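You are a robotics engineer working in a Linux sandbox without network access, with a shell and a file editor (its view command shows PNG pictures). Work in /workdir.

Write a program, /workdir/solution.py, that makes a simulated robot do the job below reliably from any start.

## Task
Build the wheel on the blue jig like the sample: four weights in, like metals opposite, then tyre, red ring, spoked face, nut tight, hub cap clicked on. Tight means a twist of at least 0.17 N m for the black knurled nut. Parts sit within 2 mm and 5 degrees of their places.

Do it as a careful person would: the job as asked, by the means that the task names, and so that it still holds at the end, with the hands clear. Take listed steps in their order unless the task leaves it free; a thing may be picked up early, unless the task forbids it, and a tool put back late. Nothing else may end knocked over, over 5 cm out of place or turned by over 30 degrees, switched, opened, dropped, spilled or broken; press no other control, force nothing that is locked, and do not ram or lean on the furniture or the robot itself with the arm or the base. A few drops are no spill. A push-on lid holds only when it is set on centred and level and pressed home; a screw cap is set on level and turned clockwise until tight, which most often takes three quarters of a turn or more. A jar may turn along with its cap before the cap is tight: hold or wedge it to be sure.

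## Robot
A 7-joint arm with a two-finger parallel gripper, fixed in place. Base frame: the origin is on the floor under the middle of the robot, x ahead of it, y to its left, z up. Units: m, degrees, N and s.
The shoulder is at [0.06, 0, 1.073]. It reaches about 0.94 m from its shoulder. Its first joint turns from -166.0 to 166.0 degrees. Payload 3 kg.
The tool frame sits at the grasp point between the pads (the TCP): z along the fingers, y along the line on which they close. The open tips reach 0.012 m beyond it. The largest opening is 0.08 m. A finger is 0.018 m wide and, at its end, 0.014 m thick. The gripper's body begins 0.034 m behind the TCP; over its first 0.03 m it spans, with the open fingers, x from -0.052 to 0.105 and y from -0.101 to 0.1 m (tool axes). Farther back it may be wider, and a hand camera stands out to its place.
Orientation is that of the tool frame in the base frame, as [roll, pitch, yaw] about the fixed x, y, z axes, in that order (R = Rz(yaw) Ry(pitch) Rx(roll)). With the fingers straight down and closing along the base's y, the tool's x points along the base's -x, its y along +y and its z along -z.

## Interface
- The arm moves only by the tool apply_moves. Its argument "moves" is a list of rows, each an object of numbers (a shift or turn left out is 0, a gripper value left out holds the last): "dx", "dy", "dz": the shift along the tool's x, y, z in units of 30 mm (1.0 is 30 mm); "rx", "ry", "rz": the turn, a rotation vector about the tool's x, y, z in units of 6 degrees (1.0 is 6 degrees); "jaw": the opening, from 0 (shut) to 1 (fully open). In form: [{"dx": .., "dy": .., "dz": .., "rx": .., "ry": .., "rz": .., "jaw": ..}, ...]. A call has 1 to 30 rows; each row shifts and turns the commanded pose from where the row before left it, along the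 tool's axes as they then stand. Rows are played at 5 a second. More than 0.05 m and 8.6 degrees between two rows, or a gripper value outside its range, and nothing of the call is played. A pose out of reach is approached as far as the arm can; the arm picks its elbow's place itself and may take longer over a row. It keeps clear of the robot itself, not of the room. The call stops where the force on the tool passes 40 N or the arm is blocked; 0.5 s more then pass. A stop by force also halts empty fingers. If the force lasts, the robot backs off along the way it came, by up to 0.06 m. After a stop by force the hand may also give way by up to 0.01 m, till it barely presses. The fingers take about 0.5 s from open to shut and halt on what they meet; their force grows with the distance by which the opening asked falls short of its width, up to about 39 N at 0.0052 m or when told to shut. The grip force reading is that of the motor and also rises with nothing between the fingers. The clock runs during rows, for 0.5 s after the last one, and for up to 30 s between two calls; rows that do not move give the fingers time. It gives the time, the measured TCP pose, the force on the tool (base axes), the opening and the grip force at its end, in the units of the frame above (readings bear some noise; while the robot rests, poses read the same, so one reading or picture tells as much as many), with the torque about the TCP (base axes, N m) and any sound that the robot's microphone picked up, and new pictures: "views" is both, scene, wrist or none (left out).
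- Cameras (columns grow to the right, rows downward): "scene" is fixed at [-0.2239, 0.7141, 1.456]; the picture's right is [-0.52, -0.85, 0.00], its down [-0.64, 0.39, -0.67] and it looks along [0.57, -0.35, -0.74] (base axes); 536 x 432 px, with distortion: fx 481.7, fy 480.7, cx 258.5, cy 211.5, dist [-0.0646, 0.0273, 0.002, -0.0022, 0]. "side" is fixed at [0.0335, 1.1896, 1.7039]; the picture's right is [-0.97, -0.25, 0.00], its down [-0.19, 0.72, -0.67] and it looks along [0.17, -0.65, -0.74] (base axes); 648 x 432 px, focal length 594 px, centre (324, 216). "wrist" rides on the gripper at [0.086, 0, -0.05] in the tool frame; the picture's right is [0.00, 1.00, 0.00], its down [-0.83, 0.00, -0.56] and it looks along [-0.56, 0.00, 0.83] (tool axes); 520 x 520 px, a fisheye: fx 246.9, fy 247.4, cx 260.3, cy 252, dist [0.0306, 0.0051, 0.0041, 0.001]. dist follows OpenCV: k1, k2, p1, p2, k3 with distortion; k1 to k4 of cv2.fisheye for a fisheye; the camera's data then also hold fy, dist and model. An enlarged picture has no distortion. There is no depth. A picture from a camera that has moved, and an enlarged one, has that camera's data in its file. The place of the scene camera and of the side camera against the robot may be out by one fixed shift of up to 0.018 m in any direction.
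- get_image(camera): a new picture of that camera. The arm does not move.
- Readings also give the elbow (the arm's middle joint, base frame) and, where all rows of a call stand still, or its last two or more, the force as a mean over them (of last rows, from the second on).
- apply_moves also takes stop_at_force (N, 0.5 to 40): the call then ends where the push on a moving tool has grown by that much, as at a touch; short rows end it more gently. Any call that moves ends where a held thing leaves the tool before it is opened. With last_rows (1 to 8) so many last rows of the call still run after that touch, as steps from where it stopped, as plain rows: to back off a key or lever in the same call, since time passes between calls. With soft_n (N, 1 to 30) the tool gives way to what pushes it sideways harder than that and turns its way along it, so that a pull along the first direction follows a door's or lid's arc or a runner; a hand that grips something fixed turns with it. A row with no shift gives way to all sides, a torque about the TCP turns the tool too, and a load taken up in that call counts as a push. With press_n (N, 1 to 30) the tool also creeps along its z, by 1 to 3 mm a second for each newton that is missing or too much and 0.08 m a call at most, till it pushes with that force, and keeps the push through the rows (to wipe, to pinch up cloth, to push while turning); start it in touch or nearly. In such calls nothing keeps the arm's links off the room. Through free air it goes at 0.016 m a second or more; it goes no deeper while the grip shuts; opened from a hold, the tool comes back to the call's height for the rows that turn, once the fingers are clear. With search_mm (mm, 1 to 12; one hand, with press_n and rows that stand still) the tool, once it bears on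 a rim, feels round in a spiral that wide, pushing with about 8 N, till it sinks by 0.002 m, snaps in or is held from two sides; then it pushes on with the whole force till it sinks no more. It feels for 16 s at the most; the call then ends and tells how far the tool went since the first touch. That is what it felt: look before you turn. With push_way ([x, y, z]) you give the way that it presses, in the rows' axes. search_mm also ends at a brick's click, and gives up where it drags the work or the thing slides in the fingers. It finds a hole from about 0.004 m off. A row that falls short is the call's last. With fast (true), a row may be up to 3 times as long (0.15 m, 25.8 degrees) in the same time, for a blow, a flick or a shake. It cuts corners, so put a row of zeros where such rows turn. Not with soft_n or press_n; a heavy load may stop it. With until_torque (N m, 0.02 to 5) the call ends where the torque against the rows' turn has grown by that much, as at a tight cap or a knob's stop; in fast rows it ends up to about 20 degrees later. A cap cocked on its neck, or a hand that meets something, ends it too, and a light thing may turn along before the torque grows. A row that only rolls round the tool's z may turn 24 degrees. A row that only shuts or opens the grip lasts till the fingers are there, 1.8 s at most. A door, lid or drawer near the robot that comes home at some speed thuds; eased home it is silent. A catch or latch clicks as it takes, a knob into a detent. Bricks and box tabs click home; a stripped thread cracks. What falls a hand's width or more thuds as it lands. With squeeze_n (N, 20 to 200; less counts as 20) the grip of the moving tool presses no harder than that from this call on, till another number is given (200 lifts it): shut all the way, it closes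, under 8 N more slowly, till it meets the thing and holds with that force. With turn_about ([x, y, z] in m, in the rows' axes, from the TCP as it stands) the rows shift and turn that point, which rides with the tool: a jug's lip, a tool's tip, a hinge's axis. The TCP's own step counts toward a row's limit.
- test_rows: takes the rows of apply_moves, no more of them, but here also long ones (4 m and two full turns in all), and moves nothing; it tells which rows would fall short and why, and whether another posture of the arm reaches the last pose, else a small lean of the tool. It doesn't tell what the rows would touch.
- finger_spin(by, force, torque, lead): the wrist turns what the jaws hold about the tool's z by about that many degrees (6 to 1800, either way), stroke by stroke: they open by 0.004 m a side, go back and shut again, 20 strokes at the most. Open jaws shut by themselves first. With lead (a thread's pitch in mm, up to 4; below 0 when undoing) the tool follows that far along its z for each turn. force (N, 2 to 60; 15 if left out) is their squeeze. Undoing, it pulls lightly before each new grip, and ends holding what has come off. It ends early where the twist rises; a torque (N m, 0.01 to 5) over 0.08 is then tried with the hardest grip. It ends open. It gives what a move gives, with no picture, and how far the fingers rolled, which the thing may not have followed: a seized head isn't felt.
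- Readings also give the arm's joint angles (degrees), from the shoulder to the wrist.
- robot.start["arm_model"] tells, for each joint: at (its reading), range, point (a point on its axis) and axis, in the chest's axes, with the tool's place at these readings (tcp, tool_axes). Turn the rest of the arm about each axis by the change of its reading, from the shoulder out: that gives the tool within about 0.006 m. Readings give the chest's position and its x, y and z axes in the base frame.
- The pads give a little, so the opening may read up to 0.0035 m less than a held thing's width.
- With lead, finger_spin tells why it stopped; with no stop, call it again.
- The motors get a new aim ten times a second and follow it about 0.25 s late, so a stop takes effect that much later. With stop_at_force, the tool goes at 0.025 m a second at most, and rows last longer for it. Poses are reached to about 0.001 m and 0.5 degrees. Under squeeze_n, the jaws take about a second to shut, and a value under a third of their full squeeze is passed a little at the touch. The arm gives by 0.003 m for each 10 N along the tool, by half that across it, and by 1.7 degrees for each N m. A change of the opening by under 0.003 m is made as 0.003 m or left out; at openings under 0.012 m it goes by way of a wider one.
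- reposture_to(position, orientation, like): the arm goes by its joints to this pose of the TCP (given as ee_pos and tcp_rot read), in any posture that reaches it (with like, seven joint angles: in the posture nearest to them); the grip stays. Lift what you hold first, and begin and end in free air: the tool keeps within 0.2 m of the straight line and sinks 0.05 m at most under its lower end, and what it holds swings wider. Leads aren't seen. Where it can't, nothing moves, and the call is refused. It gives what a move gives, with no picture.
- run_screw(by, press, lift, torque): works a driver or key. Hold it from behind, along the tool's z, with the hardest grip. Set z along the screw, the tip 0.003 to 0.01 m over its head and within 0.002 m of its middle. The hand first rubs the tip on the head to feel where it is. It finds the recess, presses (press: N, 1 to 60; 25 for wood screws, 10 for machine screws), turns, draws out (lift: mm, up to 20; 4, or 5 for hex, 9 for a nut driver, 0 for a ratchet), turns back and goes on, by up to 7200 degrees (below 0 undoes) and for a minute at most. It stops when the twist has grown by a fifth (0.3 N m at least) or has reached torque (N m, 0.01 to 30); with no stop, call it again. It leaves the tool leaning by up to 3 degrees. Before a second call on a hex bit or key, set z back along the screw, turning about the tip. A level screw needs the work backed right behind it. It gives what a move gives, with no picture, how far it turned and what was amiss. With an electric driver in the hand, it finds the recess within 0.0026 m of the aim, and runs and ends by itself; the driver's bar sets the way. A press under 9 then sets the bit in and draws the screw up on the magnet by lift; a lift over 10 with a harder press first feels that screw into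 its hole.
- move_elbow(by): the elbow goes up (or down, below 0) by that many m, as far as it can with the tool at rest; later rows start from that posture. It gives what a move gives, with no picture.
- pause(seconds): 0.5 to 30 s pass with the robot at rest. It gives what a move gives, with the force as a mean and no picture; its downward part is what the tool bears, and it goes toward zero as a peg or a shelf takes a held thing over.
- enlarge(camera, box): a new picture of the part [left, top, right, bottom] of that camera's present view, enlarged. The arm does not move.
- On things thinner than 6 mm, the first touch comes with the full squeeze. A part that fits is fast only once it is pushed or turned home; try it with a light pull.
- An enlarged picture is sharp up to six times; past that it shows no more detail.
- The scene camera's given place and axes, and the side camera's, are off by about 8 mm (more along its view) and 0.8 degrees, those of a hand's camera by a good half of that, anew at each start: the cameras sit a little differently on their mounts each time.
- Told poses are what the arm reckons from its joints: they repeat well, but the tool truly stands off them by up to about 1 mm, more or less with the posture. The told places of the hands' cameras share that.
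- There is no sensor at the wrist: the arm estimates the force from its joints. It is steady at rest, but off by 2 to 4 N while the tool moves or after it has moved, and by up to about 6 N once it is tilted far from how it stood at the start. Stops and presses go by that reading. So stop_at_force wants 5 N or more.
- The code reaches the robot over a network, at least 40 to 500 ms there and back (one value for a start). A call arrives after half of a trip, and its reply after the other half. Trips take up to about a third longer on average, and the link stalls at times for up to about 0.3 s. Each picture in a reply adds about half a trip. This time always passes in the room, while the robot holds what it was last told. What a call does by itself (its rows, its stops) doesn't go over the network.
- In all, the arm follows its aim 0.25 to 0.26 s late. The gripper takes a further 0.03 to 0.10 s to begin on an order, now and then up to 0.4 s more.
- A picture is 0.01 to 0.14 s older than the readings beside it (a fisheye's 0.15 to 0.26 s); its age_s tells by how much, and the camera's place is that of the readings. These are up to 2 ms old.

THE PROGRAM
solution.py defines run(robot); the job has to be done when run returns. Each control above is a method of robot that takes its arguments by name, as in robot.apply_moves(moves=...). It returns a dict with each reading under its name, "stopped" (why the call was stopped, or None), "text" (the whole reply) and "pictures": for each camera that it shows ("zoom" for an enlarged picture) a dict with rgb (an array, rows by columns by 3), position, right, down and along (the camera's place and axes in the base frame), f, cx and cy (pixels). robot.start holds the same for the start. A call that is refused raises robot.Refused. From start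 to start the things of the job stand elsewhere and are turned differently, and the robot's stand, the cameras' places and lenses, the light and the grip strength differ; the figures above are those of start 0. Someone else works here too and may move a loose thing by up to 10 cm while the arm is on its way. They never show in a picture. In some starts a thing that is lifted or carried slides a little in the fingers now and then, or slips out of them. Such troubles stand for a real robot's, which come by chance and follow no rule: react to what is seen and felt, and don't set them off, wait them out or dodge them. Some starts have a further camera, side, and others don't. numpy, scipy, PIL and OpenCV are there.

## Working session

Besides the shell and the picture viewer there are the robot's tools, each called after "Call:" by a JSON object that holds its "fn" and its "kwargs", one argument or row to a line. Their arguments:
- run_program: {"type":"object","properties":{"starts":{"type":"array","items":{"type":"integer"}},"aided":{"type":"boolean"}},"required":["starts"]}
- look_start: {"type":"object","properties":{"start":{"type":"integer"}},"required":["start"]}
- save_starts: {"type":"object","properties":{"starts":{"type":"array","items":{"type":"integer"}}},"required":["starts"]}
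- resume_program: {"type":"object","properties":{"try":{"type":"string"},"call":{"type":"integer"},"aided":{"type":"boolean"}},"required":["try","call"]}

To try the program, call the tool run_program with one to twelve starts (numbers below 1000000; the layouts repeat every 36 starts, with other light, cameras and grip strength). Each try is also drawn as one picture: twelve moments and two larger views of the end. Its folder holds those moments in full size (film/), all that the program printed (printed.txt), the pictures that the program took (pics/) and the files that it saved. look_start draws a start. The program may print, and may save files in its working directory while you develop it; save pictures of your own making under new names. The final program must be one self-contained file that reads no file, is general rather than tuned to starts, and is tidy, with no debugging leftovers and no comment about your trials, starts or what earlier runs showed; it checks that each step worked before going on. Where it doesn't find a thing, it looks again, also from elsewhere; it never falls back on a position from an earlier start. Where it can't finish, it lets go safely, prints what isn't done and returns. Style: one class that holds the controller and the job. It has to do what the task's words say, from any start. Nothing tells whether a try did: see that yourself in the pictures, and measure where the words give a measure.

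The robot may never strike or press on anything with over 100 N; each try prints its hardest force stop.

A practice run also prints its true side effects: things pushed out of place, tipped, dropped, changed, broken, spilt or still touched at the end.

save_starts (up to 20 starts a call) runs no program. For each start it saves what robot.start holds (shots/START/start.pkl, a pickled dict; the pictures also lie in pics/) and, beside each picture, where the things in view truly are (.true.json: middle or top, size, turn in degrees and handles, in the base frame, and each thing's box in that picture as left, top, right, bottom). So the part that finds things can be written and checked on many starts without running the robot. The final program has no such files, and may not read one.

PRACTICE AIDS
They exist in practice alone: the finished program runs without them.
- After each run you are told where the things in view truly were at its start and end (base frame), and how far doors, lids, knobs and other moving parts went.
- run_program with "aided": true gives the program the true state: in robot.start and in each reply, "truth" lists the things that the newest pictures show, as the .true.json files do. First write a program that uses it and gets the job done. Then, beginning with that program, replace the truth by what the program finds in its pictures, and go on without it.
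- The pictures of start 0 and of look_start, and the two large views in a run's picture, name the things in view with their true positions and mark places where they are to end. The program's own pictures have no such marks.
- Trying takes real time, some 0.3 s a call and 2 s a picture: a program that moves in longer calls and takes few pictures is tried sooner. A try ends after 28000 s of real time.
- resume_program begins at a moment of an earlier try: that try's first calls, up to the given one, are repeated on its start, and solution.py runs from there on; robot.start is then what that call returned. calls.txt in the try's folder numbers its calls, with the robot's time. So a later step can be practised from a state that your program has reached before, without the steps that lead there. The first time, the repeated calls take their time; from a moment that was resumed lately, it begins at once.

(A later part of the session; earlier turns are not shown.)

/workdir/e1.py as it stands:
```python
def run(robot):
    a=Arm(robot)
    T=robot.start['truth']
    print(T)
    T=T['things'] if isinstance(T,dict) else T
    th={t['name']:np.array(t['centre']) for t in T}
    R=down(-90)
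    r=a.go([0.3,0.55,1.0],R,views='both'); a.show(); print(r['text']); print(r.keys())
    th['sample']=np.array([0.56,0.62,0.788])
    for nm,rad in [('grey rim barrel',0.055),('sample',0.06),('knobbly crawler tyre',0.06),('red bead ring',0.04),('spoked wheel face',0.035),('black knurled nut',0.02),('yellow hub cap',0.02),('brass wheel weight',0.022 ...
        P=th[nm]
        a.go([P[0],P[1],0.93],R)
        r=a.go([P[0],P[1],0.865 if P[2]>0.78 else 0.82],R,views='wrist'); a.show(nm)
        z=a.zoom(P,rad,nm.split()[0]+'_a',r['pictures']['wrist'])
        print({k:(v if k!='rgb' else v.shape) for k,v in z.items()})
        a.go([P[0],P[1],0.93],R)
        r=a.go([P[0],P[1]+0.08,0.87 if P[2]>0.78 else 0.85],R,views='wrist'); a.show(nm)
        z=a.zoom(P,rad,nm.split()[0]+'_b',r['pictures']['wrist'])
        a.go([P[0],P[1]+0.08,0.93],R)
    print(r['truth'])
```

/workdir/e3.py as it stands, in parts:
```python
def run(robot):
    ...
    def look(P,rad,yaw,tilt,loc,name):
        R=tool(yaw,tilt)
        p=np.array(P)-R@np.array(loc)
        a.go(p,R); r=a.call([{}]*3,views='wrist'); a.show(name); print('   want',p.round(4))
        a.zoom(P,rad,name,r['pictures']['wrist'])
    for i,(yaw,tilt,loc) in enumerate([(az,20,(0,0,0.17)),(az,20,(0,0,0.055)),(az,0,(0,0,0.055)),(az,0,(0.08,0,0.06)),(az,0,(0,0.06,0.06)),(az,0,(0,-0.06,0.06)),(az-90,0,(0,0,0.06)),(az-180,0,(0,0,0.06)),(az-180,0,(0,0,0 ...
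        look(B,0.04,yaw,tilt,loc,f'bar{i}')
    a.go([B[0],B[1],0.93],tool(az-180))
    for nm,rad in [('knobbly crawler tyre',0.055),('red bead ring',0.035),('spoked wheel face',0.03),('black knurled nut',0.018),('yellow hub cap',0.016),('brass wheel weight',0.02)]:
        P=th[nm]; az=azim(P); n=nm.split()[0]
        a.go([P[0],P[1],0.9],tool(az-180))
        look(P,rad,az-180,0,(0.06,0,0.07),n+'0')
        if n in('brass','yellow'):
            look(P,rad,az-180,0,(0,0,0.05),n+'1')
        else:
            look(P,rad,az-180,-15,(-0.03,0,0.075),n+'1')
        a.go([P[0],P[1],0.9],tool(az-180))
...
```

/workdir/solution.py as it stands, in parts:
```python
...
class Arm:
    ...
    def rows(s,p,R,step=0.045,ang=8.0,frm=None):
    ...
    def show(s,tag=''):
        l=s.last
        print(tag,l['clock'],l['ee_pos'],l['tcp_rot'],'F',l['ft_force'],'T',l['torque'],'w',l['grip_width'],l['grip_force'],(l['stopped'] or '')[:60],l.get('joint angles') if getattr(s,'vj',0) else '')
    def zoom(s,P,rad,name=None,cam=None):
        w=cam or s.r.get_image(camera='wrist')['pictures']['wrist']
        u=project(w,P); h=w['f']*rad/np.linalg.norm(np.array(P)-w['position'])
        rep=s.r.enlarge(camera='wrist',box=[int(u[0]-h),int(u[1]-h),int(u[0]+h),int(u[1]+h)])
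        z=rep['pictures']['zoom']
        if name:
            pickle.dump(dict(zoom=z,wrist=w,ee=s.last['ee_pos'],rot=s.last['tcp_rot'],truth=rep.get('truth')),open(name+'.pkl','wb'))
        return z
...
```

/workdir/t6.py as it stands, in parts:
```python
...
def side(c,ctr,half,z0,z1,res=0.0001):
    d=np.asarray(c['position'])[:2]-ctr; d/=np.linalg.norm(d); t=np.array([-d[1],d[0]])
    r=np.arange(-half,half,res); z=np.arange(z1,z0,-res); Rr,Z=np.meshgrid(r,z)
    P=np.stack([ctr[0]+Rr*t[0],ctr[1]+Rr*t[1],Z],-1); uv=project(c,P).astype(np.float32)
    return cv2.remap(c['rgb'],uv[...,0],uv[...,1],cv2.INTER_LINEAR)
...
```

```bash
cd /workdir; mkdir -p src; cat > src/geo.py <<'EOF'
import cv2
import numpy as np
from scipy.optimize import least_squares
from scipy.spatial import cKDTree
from scipy.spatial.transform import Rotation

MM = 0.001
UP = np.array([0.0, 0.0, 1.0])
BENCH = 0.75

# The arm: shoulder, and the lengths that decide its reach.
SHOULDER = np.array([0.06, 0.0, 1.073])
UPPER_ARM, FOREARM, WRIST_OFFSET, HAND_LENGTH = 0.3266, 0.3928, 0.088, 0.207
SWING_RANGE = (68.0, 384.0)


def unit(v):
    return v / np.linalg.norm(v)


def heading(degrees):
    a = np.radians(degrees)
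    return np.stack([np.cos(a), np.sin(a), np.zeros_like(a)], -1)


def turn(axis, degrees):
    return Rotation.from_rotvec(np.radians(degrees) * np.asarray(axis, float)).as_matrix()


def bearing(p):
    return float(np.degrees(np.arctan2(p[1] - SHOULDER[1], p[0] - SHOULDER[0])))


def distance_out(p):
    return float(np.hypot(p[0] - SHOULDER[0], p[1] - SHOULDER[1]))


def polar(angle, radius, z):
    return np.r_[(SHOULDER + radius * heading(angle))[:2], z]


def hand_axes(yaw, lean=0.0):
    """Fingers down, the camera's side toward yaw, the finger tips leaning that way."""
    return Rotation.from_euler("ZYX", [yaw, -lean, 180.0], degrees=True).as_matrix()


def yaw_and_lean(axes):
    yaw = np.degrees(np.arctan2(axes[0, 1], -axes[1, 1]))
    return float(yaw), float(np.degrees(np.arctan2(axes[2, 0], -axes[2, 2])))


def swing(p, yaw):
    """The hand's yaw as the last joint feels it: 180 has the camera on the robot's side."""
    return (yaw - bearing(p) - 46.0) % 360.0 + 46.0


def spare_reach(p, axes):
    """How much farther the arm could stretch with the tool at this pose."""
    flange = p - HAND_LENGTH * axes[:, 2] - SHOULDER
    along = flange @ axes[:, 2]
    across = np.sqrt(max(flange @ flange - along ** 2, 0.0))
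    return UPPER_ARM + FOREARM - float(np.hypot(across - WRIST_OFFSET, along))


def upright_posture(p, axes):
    """Rough joint angles for this pose with the elbow at its highest."""
    z = axes[:, 2]
    angle = bearing(p - HAND_LENGTH * z)
    out = heading(angle)
    wrist = p - HAND_LENGTH * z - WRIST_OFFSET * unit(out - z * (out @ z)) - SHOULDER
    a, b = UPPER_ARM, FOREARM
    d = min(np.linalg.norm(wrist), a + b - MM)
    shoulder = np.arctan2(wrist @ out, wrist[2]) - np.arccos((a * a + d * d - b * b) / (2 * a * d))
    shoulder = np.degrees(shoulder) - 14.6
    elbow = 206.8 - np.degrees(np.arccos((a * a + b * b - d * d) / (2 * a * b)))
    bend = 180.0 - np.degrees(np.arctan2(z @ out, -z[2])) - shoulder - elbow
    return [float(v) for v in (angle, shoulder, 0, elbow, 0, bend, 180.0 - swing(p, yaw_and_lean(axes)[0]))]


class View:
    """A picture with the camera that took it."""

    def __init__(self, picture, mount=np.zeros(6)):
        self.picture = picture
        self.rgb = picture["rgb"]
        told = np.stack([picture["right"], picture["down"], picture["along"]], 1)
        told = Rotation.from_matrix(told).as_matrix()
        self.origin = np.asarray(picture["position"]) + told @ mount[:3]
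        self.axes = told @ Rotation.from_rotvec(mount[3:]).as_matrix()
        self.focal = np.array([picture["f"], picture.get("fy", picture["f"])])
        self.centre = np.array([picture["cx"], picture["cy"]])

    def project(self, points):
        q = (points - self.origin) @ self.axes
        model, k = self.picture.get("model"), self.picture.get("dist")
        if model == "fisheye":
            r = np.hypot(q[..., 0], q[..., 1]) + 1e-9
            t = np.arctan2(r, q[..., 2])
            s = t * t
            xy = q[..., :2] * (t * (1 + s * (k[0] + s * (k[1] + s * (k[2] + s * k[3])))) / r)[..., None]
        else:
            xy = q[..., :2] / np.maximum(q[..., 2:], 1e-6)
            if model == "radial":
                s = np.minimum((xy * xy).sum(-1, keepdims=True), 1.0)
                xy = xy * (1 + s * (k[0] + s * k[1]))
        return self.centre + self.focal * xy

    def shows(self, pixels, margin=2):
        height, width = self.rgb.shape[:2]
        u, v = pixels[..., 0], pixels[..., 1]
        return (u >= margin) & (v >= margin) & (u < width - margin - 1) & (v < height - margin - 1)
EOF
cat > src/d1.py <<'EOF'
import pickle, time
class Dev:
    def __init__(s,robot):
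        s.robot=robot; s.state=robot.start; s.aim=s.pose(); s.mount=np.zeros(6); s.lens=robot.start['pictures']['wrist']
        p,R=s.pose(); v=View(s.lens); s.cam_in_tool=(R.T@(v.origin-p),R.T@v.axes); s.log=[]
    def pose(s):
        return np.array(s.state['ee_pos']),Rotation.from_euler('xyz',s.state['tcp_rot'],degrees=True).as_matrix()
    def follow(s,path,jaw=None,rest=0,**kw):
        p,R=s.aim; rows=[]
        for q,Q in path:
            d=R.T@(q-p)/0.03; w=np.degrees(Rotation.from_matrix(R.T@Q).as_rotvec())/6
            rows.append(dict(zip(('dx','dy','dz','rx','ry','rz'),map(float,np.r_[d,w])))); p,R=q,Q
        rows+=[{} for _ in range(rest)]
        if jaw is not None: rows[0]['jaw']=jaw/0.08
        while len(rows)>30:
            s.state=s.robot.apply_moves(moves=rows[:25],fast=kw.get('fast',False)); rows=rows[25:]
        s.state=s.robot.apply_moves(moves=rows,**kw)
        s.aim=(p,R)
        if s.state['stopped'] or 'press_n' in kw or np.linalg.norm(s.pose()[0]-p)>0.003: s.aim=s.pose()
        return s.state
    def arc(s,p,yaw,lean,pace=1.0):
        p0,R0=s.aim; y0,l0=yaw_and_lean(R0)
        a=np.array([bearing(p0),distance_out(p0),p0[2],swing(p0,y0),l0]); b=np.array([bearing(p),distance_out(p),p[2],swing(p,yaw),lean])
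        dense=[]
        for t in np.linspace(0,1,200)[1:]:
            an,r,z,sw,le=a+t*(b-a); R=hand_axes(an+sw,le)
            need=min(0.01,spare_reach(p0,R0)+0.2*t,spare_reach(p,hand_axes(yaw,lean))+0.2*(1-t))-1e-4
            while spare_reach(polar(an,r,z),R)<need and r>0.4: r-=0.001
            dense.append((polar(an,r,z),R))
        dense[-1]=(np.array(p),hand_axes(yaw,lean))
        path=[]; last=s.aim; prev=None
        for q in dense:
            if prev is not None and (np.linalg.norm(q[0]-last[0])>0.045*pace or np.degrees(Rotation.from_matrix(last[1].T@q[1]).magnitude())>8*pace):
                path.append(prev); last=prev
            prev=q
        return path+[dense[-1]]
    def travel(s,p,yaw,lean=0,pace=2.0,**kw):
        return s.follow(s.arc(np.array(p,float),yaw,lean,pace),fast=pace>1,**kw)
    def line(s,p,step=0.045,**kw):
        p0,R=s.aim; n=int(np.ceil(np.linalg.norm(p-p0)/step-1e-9)) or 1
        return s.follow([(p0+(p-p0)*(i+1)/n,R) for i in range(n)],**kw)
    def camera(s):
        p,R=s.pose(); C=R@s.cam_in_tool[1]
        return View(dict(s.lens,position=p+R@s.cam_in_tool[0],right=C[:,0],down=C[:,1],along=C[:,2]),s.mount)
    def zoom(s,P,rad):
        v=s.camera(); u=v.project(np.array(P)); h=max(v.focal[0]*rad/np.linalg.norm(P-v.origin),30)
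        u=np.clip(u,h,519-h)
        r=s.robot.enlarge(camera='wrist',box=[int(u[0]-h),int(u[1]-h),int(u[0]+h),int(u[1]+h)])
        s.truth=r.get('truth'); return r['pictures']['zoom']
    def show(s,tag=''):
        l=s.state; print(tag,l['clock'],'err',((s.pose()[0]-s.aim[0])*1e3).round(1),'F',l['ft_force'],'T',l['torque'],l['grip_width'],(l['stopped'] or '')[:50],l['joint angles'])
def jig_guess(pics):
    g=np.arange(-1,1,0.004); X,Y=np.meshgrid(g+0.06,g); P=np.stack([X,Y,np.full_like(X,BENCH+0.008)],-1); tot=0
    for pic in pics.values():
        v=View(pic); uv=v.project(P).astype(np.float32); c=cv2.remap(v.rgb,uv[...,0],uv[...,1],cv2.INTER_LINEAR).astype(np.float32)
        blue=(c[...,2]>1.9*c[...,0]+10)&(c[...,2]>1.25*c[...,1])
        tot=tot+cv2.GaussianBlur(blue.astype(np.float32),(0,0),8)
    tot=tot*(np.hypot(X-0.06,Y)<0.92); i=np.unravel_index(tot.argmax(),tot.shape)
    return P[i],tot[i]
def run(robot):
    a=Dev(robot); D=dict(survey=[],cal=[],close=[]); T={}
    def note(tr):
        for t in tr or []: T[(t['name'],tuple(t['centre']))]=t
    note(robot.start.get('truth'))
    J,sc=jig_guess(robot.start['pictures']); az=bearing(J); print(J,sc); D['jig']=J
    a.line(np.r_[a.aim[0][:2],max(a.aim[0][2],1.0)])
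    p=polar(az+40,0.58,0.97); R=hand_axes(az+220)
    a.state=robot.reposture_to(position=list(map(float,p)),orientation=list(map(float,Rotation.from_matrix(R).as_euler('xyz',degrees=True))),like=upright_posture(p,R)); a.aim=(p,R); a.show('rep')
    for r,z,sw,le,offs in [(0.58,0.97,180,0,(40,22,4,-14)),(0.77,0.97,180,0,(-12,2,16,30))]:
        for o in offs:
            st=a.travel(polar(az+o,r,z),az+o+sw,le,rest=2,views='wrist'); D['survey'].append((st['pictures']['wrist'],st['truth'])); note(st['truth'])
    a.show('survey')
    B=np.r_[J[:2],0.80]
    for sw,le,loc in [(180,0,(-0.06,0,0.16)),(180,0,(0,0,0.075)),(270,0,(0,0,0.075)),(360,10,(0,0,0.075)),(360,35,(0,0,0.085))]:
        R=hand_axes(az+sw,le); p=B-R@np.array(loc)
        while spare_reach(p,R)<0.006: p=p-0.002*heading(az)
        a.travel(p,az+sw,le,rest=3); a.show('cal'); D['cal'].append(a.zoom(B,0.05)); note(a.truth)
    for o in (-10,3,16,29):
        st=a.travel(polar(az+o,0.80,0.93),az+o+360,30,rest=2,views='wrist'); D['survey'].append((st['pictures']['wrist'],st['truth'])); note(st['truth'])
    a.show('survey')
    names=['brass wheel','steel wheel','knobbly','red bead','spoked','black kn','yellow hub']
    last={}
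    parts=[t for t in robot.start['truth'] if any(t['name'].startswith(n) for n in names)]
    parts.sort(key=lambda t:-bearing(t['centre']))
    for t in parts:
        P=np.array(t['centre']); le=float(np.clip((distance_out(P)-0.74)*300,0,35)); an=bearing(P); R=hand_axes(an+360,le)
        p=P-R@np.array([0.0,0,0.10]); p[2]=max(p[2],0.865)
        while spare_reach(p,R)<0.004: p=p-0.002*heading(an)
        a.travel(p,an+360,le,rest=3); z=a.zoom(P,t['size'][0]/2+0.014); D['close'].append((t,z,a.truth)); a.show(t['name'][:6])
    D['truth']=list(T.values())
    pickle.dump(D,open('data.pkl','wb'))
EOF
cat src/geo.py src/d1.py > solution.py
cat > t7.py <<'EOF'
exec(open('solution.py').read())
for s in range(36):
    d=pickle.load(open(f'shots/{s}/start.pkl','rb')); P=d['pictures']
    a,b=jig_guess(P),jig_guess({k:P[k] for k in ('scene','wrist')}); print(s,a[0][:2].round(3),round(a[1],2),b[0][:2].round(3),round(b[1],2),end=' | ' if s%2==0 else '\n')
R=hand_axes(50,20); print(yaw_and_lean(R),R[:,2])
EOF
python3 t7.py
```

```text
0 [0.384 0.616] 0.99 [0.38  0.612] 0.67 | 1 [0.492 0.664] 0.62 [0.492 0.664] 0.58
2 [0.324 0.556] 0.76 [0.324 0.556] 0.72 | 3 [0.432 0.672] 0.82 [0.42 0.66] 0.6
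4 [0.388 0.604] 0.87 [0.38 0.6 ] 0.63 | 5 [0.392 0.768] 0.63 [0.4   0.752] 0.35
6 [0.388 0.656] 0.85 [0.376 0.664] 0.6 | 7 [0.468 0.656] 0.84 [0.468 0.656] 0.63
8 [0.384 0.668] 1.12 [0.388 0.664] 0.7 | 9 [0.392 0.648] 1.08 [0.384 0.652] 0.72
10 [0.48  0.616] 0.97 [0.488 0.608] 0.6 | 11 [0.388 0.716] 0.61 [0.384 0.704] 0.36
12 [0.388 0.568] 1.0 [0.38  0.576] 0.64 | 13 [0.272 0.588] 0.9 [0.264 0.576] 0.59
14 [0.484 0.736] 0.59 [0.488 0.728] 0.29 | 15 [0.428 0.668] 0.91 [0.424 0.668] 0.62
16 [0.332 0.704] 0.98 [0.328 0.7  ] 0.7 | 17 [0.376 0.708] 0.73 [0.38  0.696] 0.45
18 [0.392 0.608] 1.0 [0.404 0.6  ] 0.71 | 19 [0.492 0.664] 0.93 [0.492 0.676] 0.6
20 [0.544 0.6  ] 0.96 [0.536 0.596] 0.66 | 21 [0.4   0.716] 1.03 [0.412 0.708] 0.69
22 [0.388 0.712] 1.21 [0.388 0.704] 0.81 | 23 [0.428 0.668] 1.0 [0.42  0.668] 0.62
24 [0.38  0.664] 0.98 [0.384 0.664] 0.6 | 25 [0.44 0.62] 0.91 [0.436 0.608] 0.63
26 [0.444 0.772] 0.63 [0.44  0.784] 0.34 | 27 [0.524 0.7  ] 0.7 [0.524 0.7  ] 0.59
28 [0.368 0.728] 0.59 [0.364 0.732] 0.53 | 29 [0.788 0.076] 0.43 [0.784 0.096] 0.1
30 [0.712 0.156] 0.97 [0.704 0.16 ] 0.62 | 31 [0.372 0.732] 0.89 [0.368 0.724] 0.61
32 [0.48  0.624] 0.94 [0.48  0.624] 0.59 | 33 [0.524 0.612] 0.93 [0.524 0.604] 0.64
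34 [0.528 0.612] 0.81 [0.52 0.62] 0.63 | 35 [0.7   0.164] 0.86 [0.692 0.16 ] 0.54
(50.0, 20.0) [ 0.21984631  0.26200263 -0.93969262]
```

```bash
cd /workdir && ls && cat src/geo.py && cat src/d1.py
```

```text
e1.py
e2.py
e3.py
e4.py
e5.py
e6.py
lib.py
mk.sh
mont.py
pics
runs
shots
solution.py
src
start0
t1.py
t2.py
t3.py
t4.py
t5.py
t6.py
t7.py
tmp
import cv2
import numpy as np
from scipy.optimize import least_squares
from scipy.spatial import cKDTree
from scipy.spatial.transform import Rotation

MM = 0.001
UP = np.array([0.0, 0.0, 1.0])
BENCH = 0.75

# The arm: shoulder, and the lengths that decide its reach.
SHOULDER = np.array([0.06, 0.0, 1.073])
UPPER_ARM, FOREARM, WRIST_OFFSET, HAND_LENGTH = 0.3266, 0.3928, 0.088, 0.207
SWING_RANGE = (68.0, 384.0)


def unit(v):
    return v / np.linalg.norm(v)


def heading(degrees):
    a = np.radians(degrees)
    return np.stack([np.cos(a), np.sin(a), np.zeros_like(a)], -1)


def turn(axis, degrees):
    return Rotation.from_rotvec(np.radians(degrees) * np.asarray(axis, float)).as_matrix()


def bearing(p):
    return float(np.degrees(np.arctan2(p[1] - SHOULDER[1], p[0] - SHOULDER[0])))


def distance_out(p):
    return float(np.hypot(p[0] - SHOULDER[0], p[1] - SHOULDER[1]))


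def polar(angle, radius, z):
    return np.r_[(SHOULDER + radius * heading(angle))[:2], z]


def hand_axes(yaw, lean=0.0):
    """Fingers down, the camera's side toward yaw, the finger tips leaning that way."""
    return Rotation.from_euler("ZYX", [yaw, -lean, 180.0], degrees=True).as_matrix()


def yaw_and_lean(axes):
    yaw = np.degrees(np.arctan2(axes[0, 1], -axes[1, 1]))
    return float(yaw), float(np.degrees(np.arctan2(axes[2, 0], -axes[2, 2])))


def swing(p, yaw):
    """The hand's yaw as the last joint feels it: 180 has the camera on the robot's side."""
    return (yaw - bearing(p) - 46.0) % 360.0 + 46.0


def spare_reach(p, axes):
    """How much farther the arm could stretch with the tool at this pose."""
    flange = p - HAND_LENGTH * axes[:, 2] - SHOULDER
    along = flange @ axes[:, 2]
    across = np.sqrt(max(flange @ flange - along ** 2, 0.0))
    return UPPER_ARM + FOREARM - float(np.hypot(across - WRIST_OFFSET, along))


def upright_posture(p, axes):
    """Rough joint angles for this pose with the elbow at its highest."""
    z = axes[:, 2]
    angle = bearing(p - HAND_LENGTH * z)
    out = heading(angle)
    wrist = p - HAND_LENGTH * z - WRIST_OFFSET * unit(out - z * (out @ z)) - SHOULDER
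    a, b = UPPER_ARM, FOREARM
    d = min(np.linalg.norm(wrist), a + b - MM)
    shoulder = np.arctan2(wrist @ out, wrist[2]) - np.arccos((a * a + d * d - b * b) / (2 * a * d))
    shoulder = np.degrees(shoulder) - 14.6
    elbow = 206.8 - np.degrees(np.arccos((a * a + b * b - d * d) / (2 * a * b)))
    bend = 180.0 - np.degrees(np.arctan2(z @ out, -z[2])) - shoulder - elbow
    return [float(v) for v in (angle, shoulder, 0, elbow, 0, bend, 180.0 - swing(p, yaw_and_lean(axes)[0]))]


class View:
    """A picture with the camera that took it."""

    def __init__(self, picture, mount=np.zeros(6)):
        self.picture = picture
        self.rgb = picture["rgb"]
        told = np.stack([picture["right"], picture["down"], picture["along"]], 1)
        told = Rotation.from_matrix(told).as_matrix()
        self.origin = np.asarray(picture["position"]) + told @ mount[:3]
        self.axes = told @ Rotation.from_rotvec(mount[3:]).as_matrix()
        self.focal = np.array([picture["f"], picture.get("fy", picture["f"])])
        self.centre = np.array([picture["cx"], picture["cy"]])

    def project(self, points):
        q = (points - self.origin) @ self.axes
        model, k = self.picture.get("model"), self.picture.get("dist")
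        if model == "fisheye":
            r = np.hypot(q[..., 0], q[..., 1]) + 1e-9
            t = np.arctan2(r, q[..., 2])
            s = t * t
            xy = q[..., :2] * (t * (1 + s * (k[0] + s * (k[1] + s * (k[2] + s * k[3])))) / r)[..., None]
        else:
            xy = q[..., :2] / np.maximum(q[..., 2:], 1e-6)
            if model == "radial":
                s = np.minimum((xy * xy).sum(-1, keepdims=True), 1.0)
                xy = xy * (1 + s * (k[0] + s * k[1]))
        return self.centre + self.focal * xy

    def shows(self, pixels, margin=2):
        height, width = self.rgb.shape[:2]
        u, v = pixels[..., 0], pixels[..., 1]
        return (u >= margin) & (v >= margin) & (u < width - margin - 1) & (v < height - margin - 1)
import pickle, time
class Dev:
    def __init__(s,robot):
        s.robot=robot; s.state=robot.start; s.aim=s.pose(); s.mount=np.zeros(6); s.lens=robot.start['pictures']['wrist']
        p,R=s.pose(); v=View(s.lens); s.cam_in_tool=(R.T@(v.origin-p),R.T@v.axes); s.log=[]
    def pose(s):
        return np.array(s.state['ee_pos']),Rotation.from_euler('xyz',s.state['tcp_rot'],degrees=True).as_matrix()
    def follow(s,path,jaw=None,rest=0,**kw):
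        p,R=s.aim; rows=[]
        for q,Q in path:
            d=R.T@(q-p)/0.03; w=np.degrees(Rotation.from_matrix(R.T@Q).as_rotvec())/6
            rows.append(dict(zip(('dx','dy','dz','rx','ry','rz'),map(float,np.r_[d,w])))); p,R=q,Q
        rows+=[{} for _ in range(rest)]
        if jaw is not None: rows[0]['jaw']=jaw/0.08
        while len(rows)>30:
            s.state=s.robot.apply_moves(moves=rows[:25],fast=kw.get('fast',False)); rows=rows[25:]
        s.state=s.robot.apply_moves(moves=rows,**kw)
        s.aim=(p,R)
        if s.state['stopped'] or 'press_n' in kw or np.linalg.norm(s.pose()[0]-p)>0.003: s.aim=s.pose()
        return s.state
    def arc(s,p,yaw,lean,pace=1.0):
        p0,R0=s.aim; y0,l0=yaw_and_lean(R0)
        a=np.array([bearing(p0),distance_out(p0),p0[2],swing(p0,y0),l0]); b=np.array([bearing(p),distance_out(p),p[2],swing(p,yaw),lean])
        dense=[]
        for t in np.linspace(0,1,200)[1:]:
            an,r,z,sw,le=a+t*(b-a); R=hand_axes(an+sw,le)
            need=min(0.01,spare_reach(p0,R0)+0.2*t,spare_reach(p,hand_axes(yaw,lean))+0.2*(1-t))-1e-4
            while spare_reach(polar(an,r,z),R)<need and r>0.4: r-=0.001
            dense.append((polar(an,r,z),R))
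        dense[-1]=(np.array(p),hand_axes(yaw,lean))
        path=[]; last=s.aim; prev=None
        for q in dense:
            if prev is not None and (np.linalg.norm(q[0]-last[0])>0.045*pace or np.degrees(Rotation.from_matrix(last[1].T@q[1]).magnitude())>8*pace):
                path.append(prev); last=prev
            prev=q
        return path+[dense[-1]]
    def travel(s,p,yaw,lean=0,pace=2.0,**kw):
        return s.follow(s.arc(np.array(p,float),yaw,lean,pace),fast=pace>1,**kw)
    def line(s,p,step=0.045,**kw):
        p0,R=s.aim; n=int(np.ceil(np.linalg.norm(p-p0)/step-1e-9)) or 1
        return s.follow([(p0+(p-p0)*(i+1)/n,R) for i in range(n)],**kw)
    def camera(s):
        p,R=s.pose(); C=R@s.cam_in_tool[1]
        return View(dict(s.lens,position=p+R@s.cam_in_tool[0],right=C[:,0],down=C[:,1],along=C[:,2]),s.mount)
    def zoom(s,P,rad):
        v=s.camera(); u=v.project(np.array(P)); h=max(v.focal[0]*rad/np.linalg.norm(P-v.origin),30)
        u=np.clip(u,h,519-h)
        r=s.robot.enlarge(camera='wrist',box=[int(u[0]-h),int(u[1]-h),int(u[0]+h),int(u[1]+h)])
        s.truth=r.get('truth'); return r['pictures']['zoom']
    def show(s,tag=''):
        l=s.state; print(tag,l['clock'],'err',((s.pose()[0]-s.aim[0])*1e3).round(1),'F',l['ft_force'],'T',l['torque'],l['grip_width'],(l['stopped'] or '')[:50],l['joint angles'])
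def jig_guess(pics):
    g=np.arange(-1,1,0.004); X,Y=np.meshgrid(g+0.06,g); P=np.stack([X,Y,np.full_like(X,BENCH+0.008)],-1); tot=0
    for pic in pics.values():
        v=View(pic); uv=v.project(P).astype(np.float32); c=cv2.remap(v.rgb,uv[...,0],uv[...,1],cv2.INTER_LINEAR).astype(np.float32)
        blue=(c[...,2]>1.9*c[...,0]+10)&(c[...,2]>1.25*c[...,1])
        tot=tot+cv2.GaussianBlur(blue.astype(np.float32),(0,0),8)
    tot=tot*(np.hypot(X-0.06,Y)<0.92); i=np.unravel_index(tot.argmax(),tot.shape)
    return P[i],tot[i]
def run(robot):
    a=Dev(robot); D=dict(survey=[],cal=[],close=[]); T={}
    def note(tr):
        for t in tr or []: T[(t['name'],tuple(t['centre']))]=t
    note(robot.start.get('truth'))
    J,sc=jig_guess(robot.start['pictures']); az=bearing(J); print(J,sc); D['jig']=J
    a.line(np.r_[a.aim[0][:2],max(a.aim[0][2],1.0)])
    p=polar(az+40,0.58,0.97); R=hand_axes(az+220)
    a.state=robot.reposture_to(position=list(map(float,p)),orientation=list(map(float,Rotation.from_matrix(R).as_euler('xyz',degrees=True))),like=upright_posture(p,R)); a.aim=(p,R); a.show('rep')
    for r,z,sw,le,offs in [(0.58,0.97,180,0,(40,22,4,-14)),(0.77,0.97,180,0,(-12,2,16,30))]:
        for o in offs:
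            st=a.travel(polar(az+o,r,z),az+o+sw,le,rest=2,views='wrist'); D['survey'].append((st['pictures']['wrist'],st['truth'])); note(st['truth'])
    a.show('survey')
    B=np.r_[J[:2],0.80]
    for sw,le,loc in [(180,0,(-0.06,0,0.16)),(180,0,(0,0,0.075)),(270,0,(0,0,0.075)),(360,10,(0,0,0.075)),(360,35,(0,0,0.085))]:
        R=hand_axes(az+sw,le); p=B-R@np.array(loc)
        while spare_reach(p,R)<0.006: p=p-0.002*heading(az)
        a.travel(p,az+sw,le,rest=3); a.show('cal'); D['cal'].append(a.zoom(B,0.05)); note(a.truth)
    for o in (-10,3,16,29):
        st=a.travel(polar(az+o,0.80,0.93),az+o+360,30,rest=2,views='wrist'); D['survey'].append((st['pictures']['wrist'],st['truth'])); note(st['truth'])
    a.show('survey')
    names=['brass wheel','steel wheel','knobbly','red bead','spoked','black kn','yellow hub']
    last={}
    parts=[t for t in robot.start['truth'] if any(t['name'].startswith(n) for n in names)]
    parts.sort(key=lambda t:-bearing(t['centre']))
    for t in parts:
        P=np.array(t['centre']); le=float(np.clip((distance_out(P)-0.74)*300,0,35)); an=bearing(P); R=hand_axes(an+360,le)
        p=P-R@np.array([0.0,0,0.10]); p[2]=max(p[2],0.865)
        while spare_reach(p,R)<0.004: p=p-0.002*heading(an)
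        a.travel(p,an+360,le,rest=3); z=a.zoom(P,t['size'][0]/2+0.014); D['close'].append((t,z,a.truth)); a.show(t['name'][:6])
    D['truth']=list(T.values())
    pickle.dump(D,open('data.pkl','wb'))
```

View /workdir/start0/pics/000_scene.png

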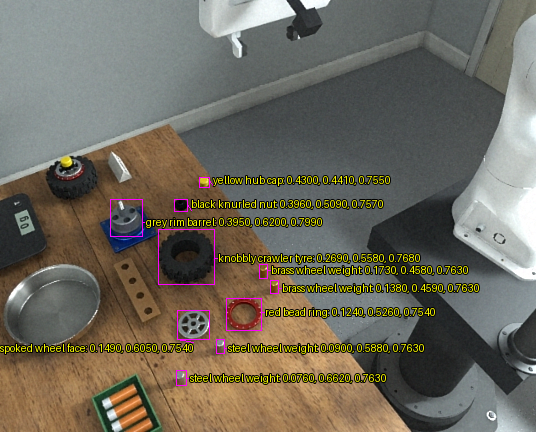

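```bash
cd /workdir && cat src/geo.py src/d1.py > solution.py
```

```text
(no output)
```

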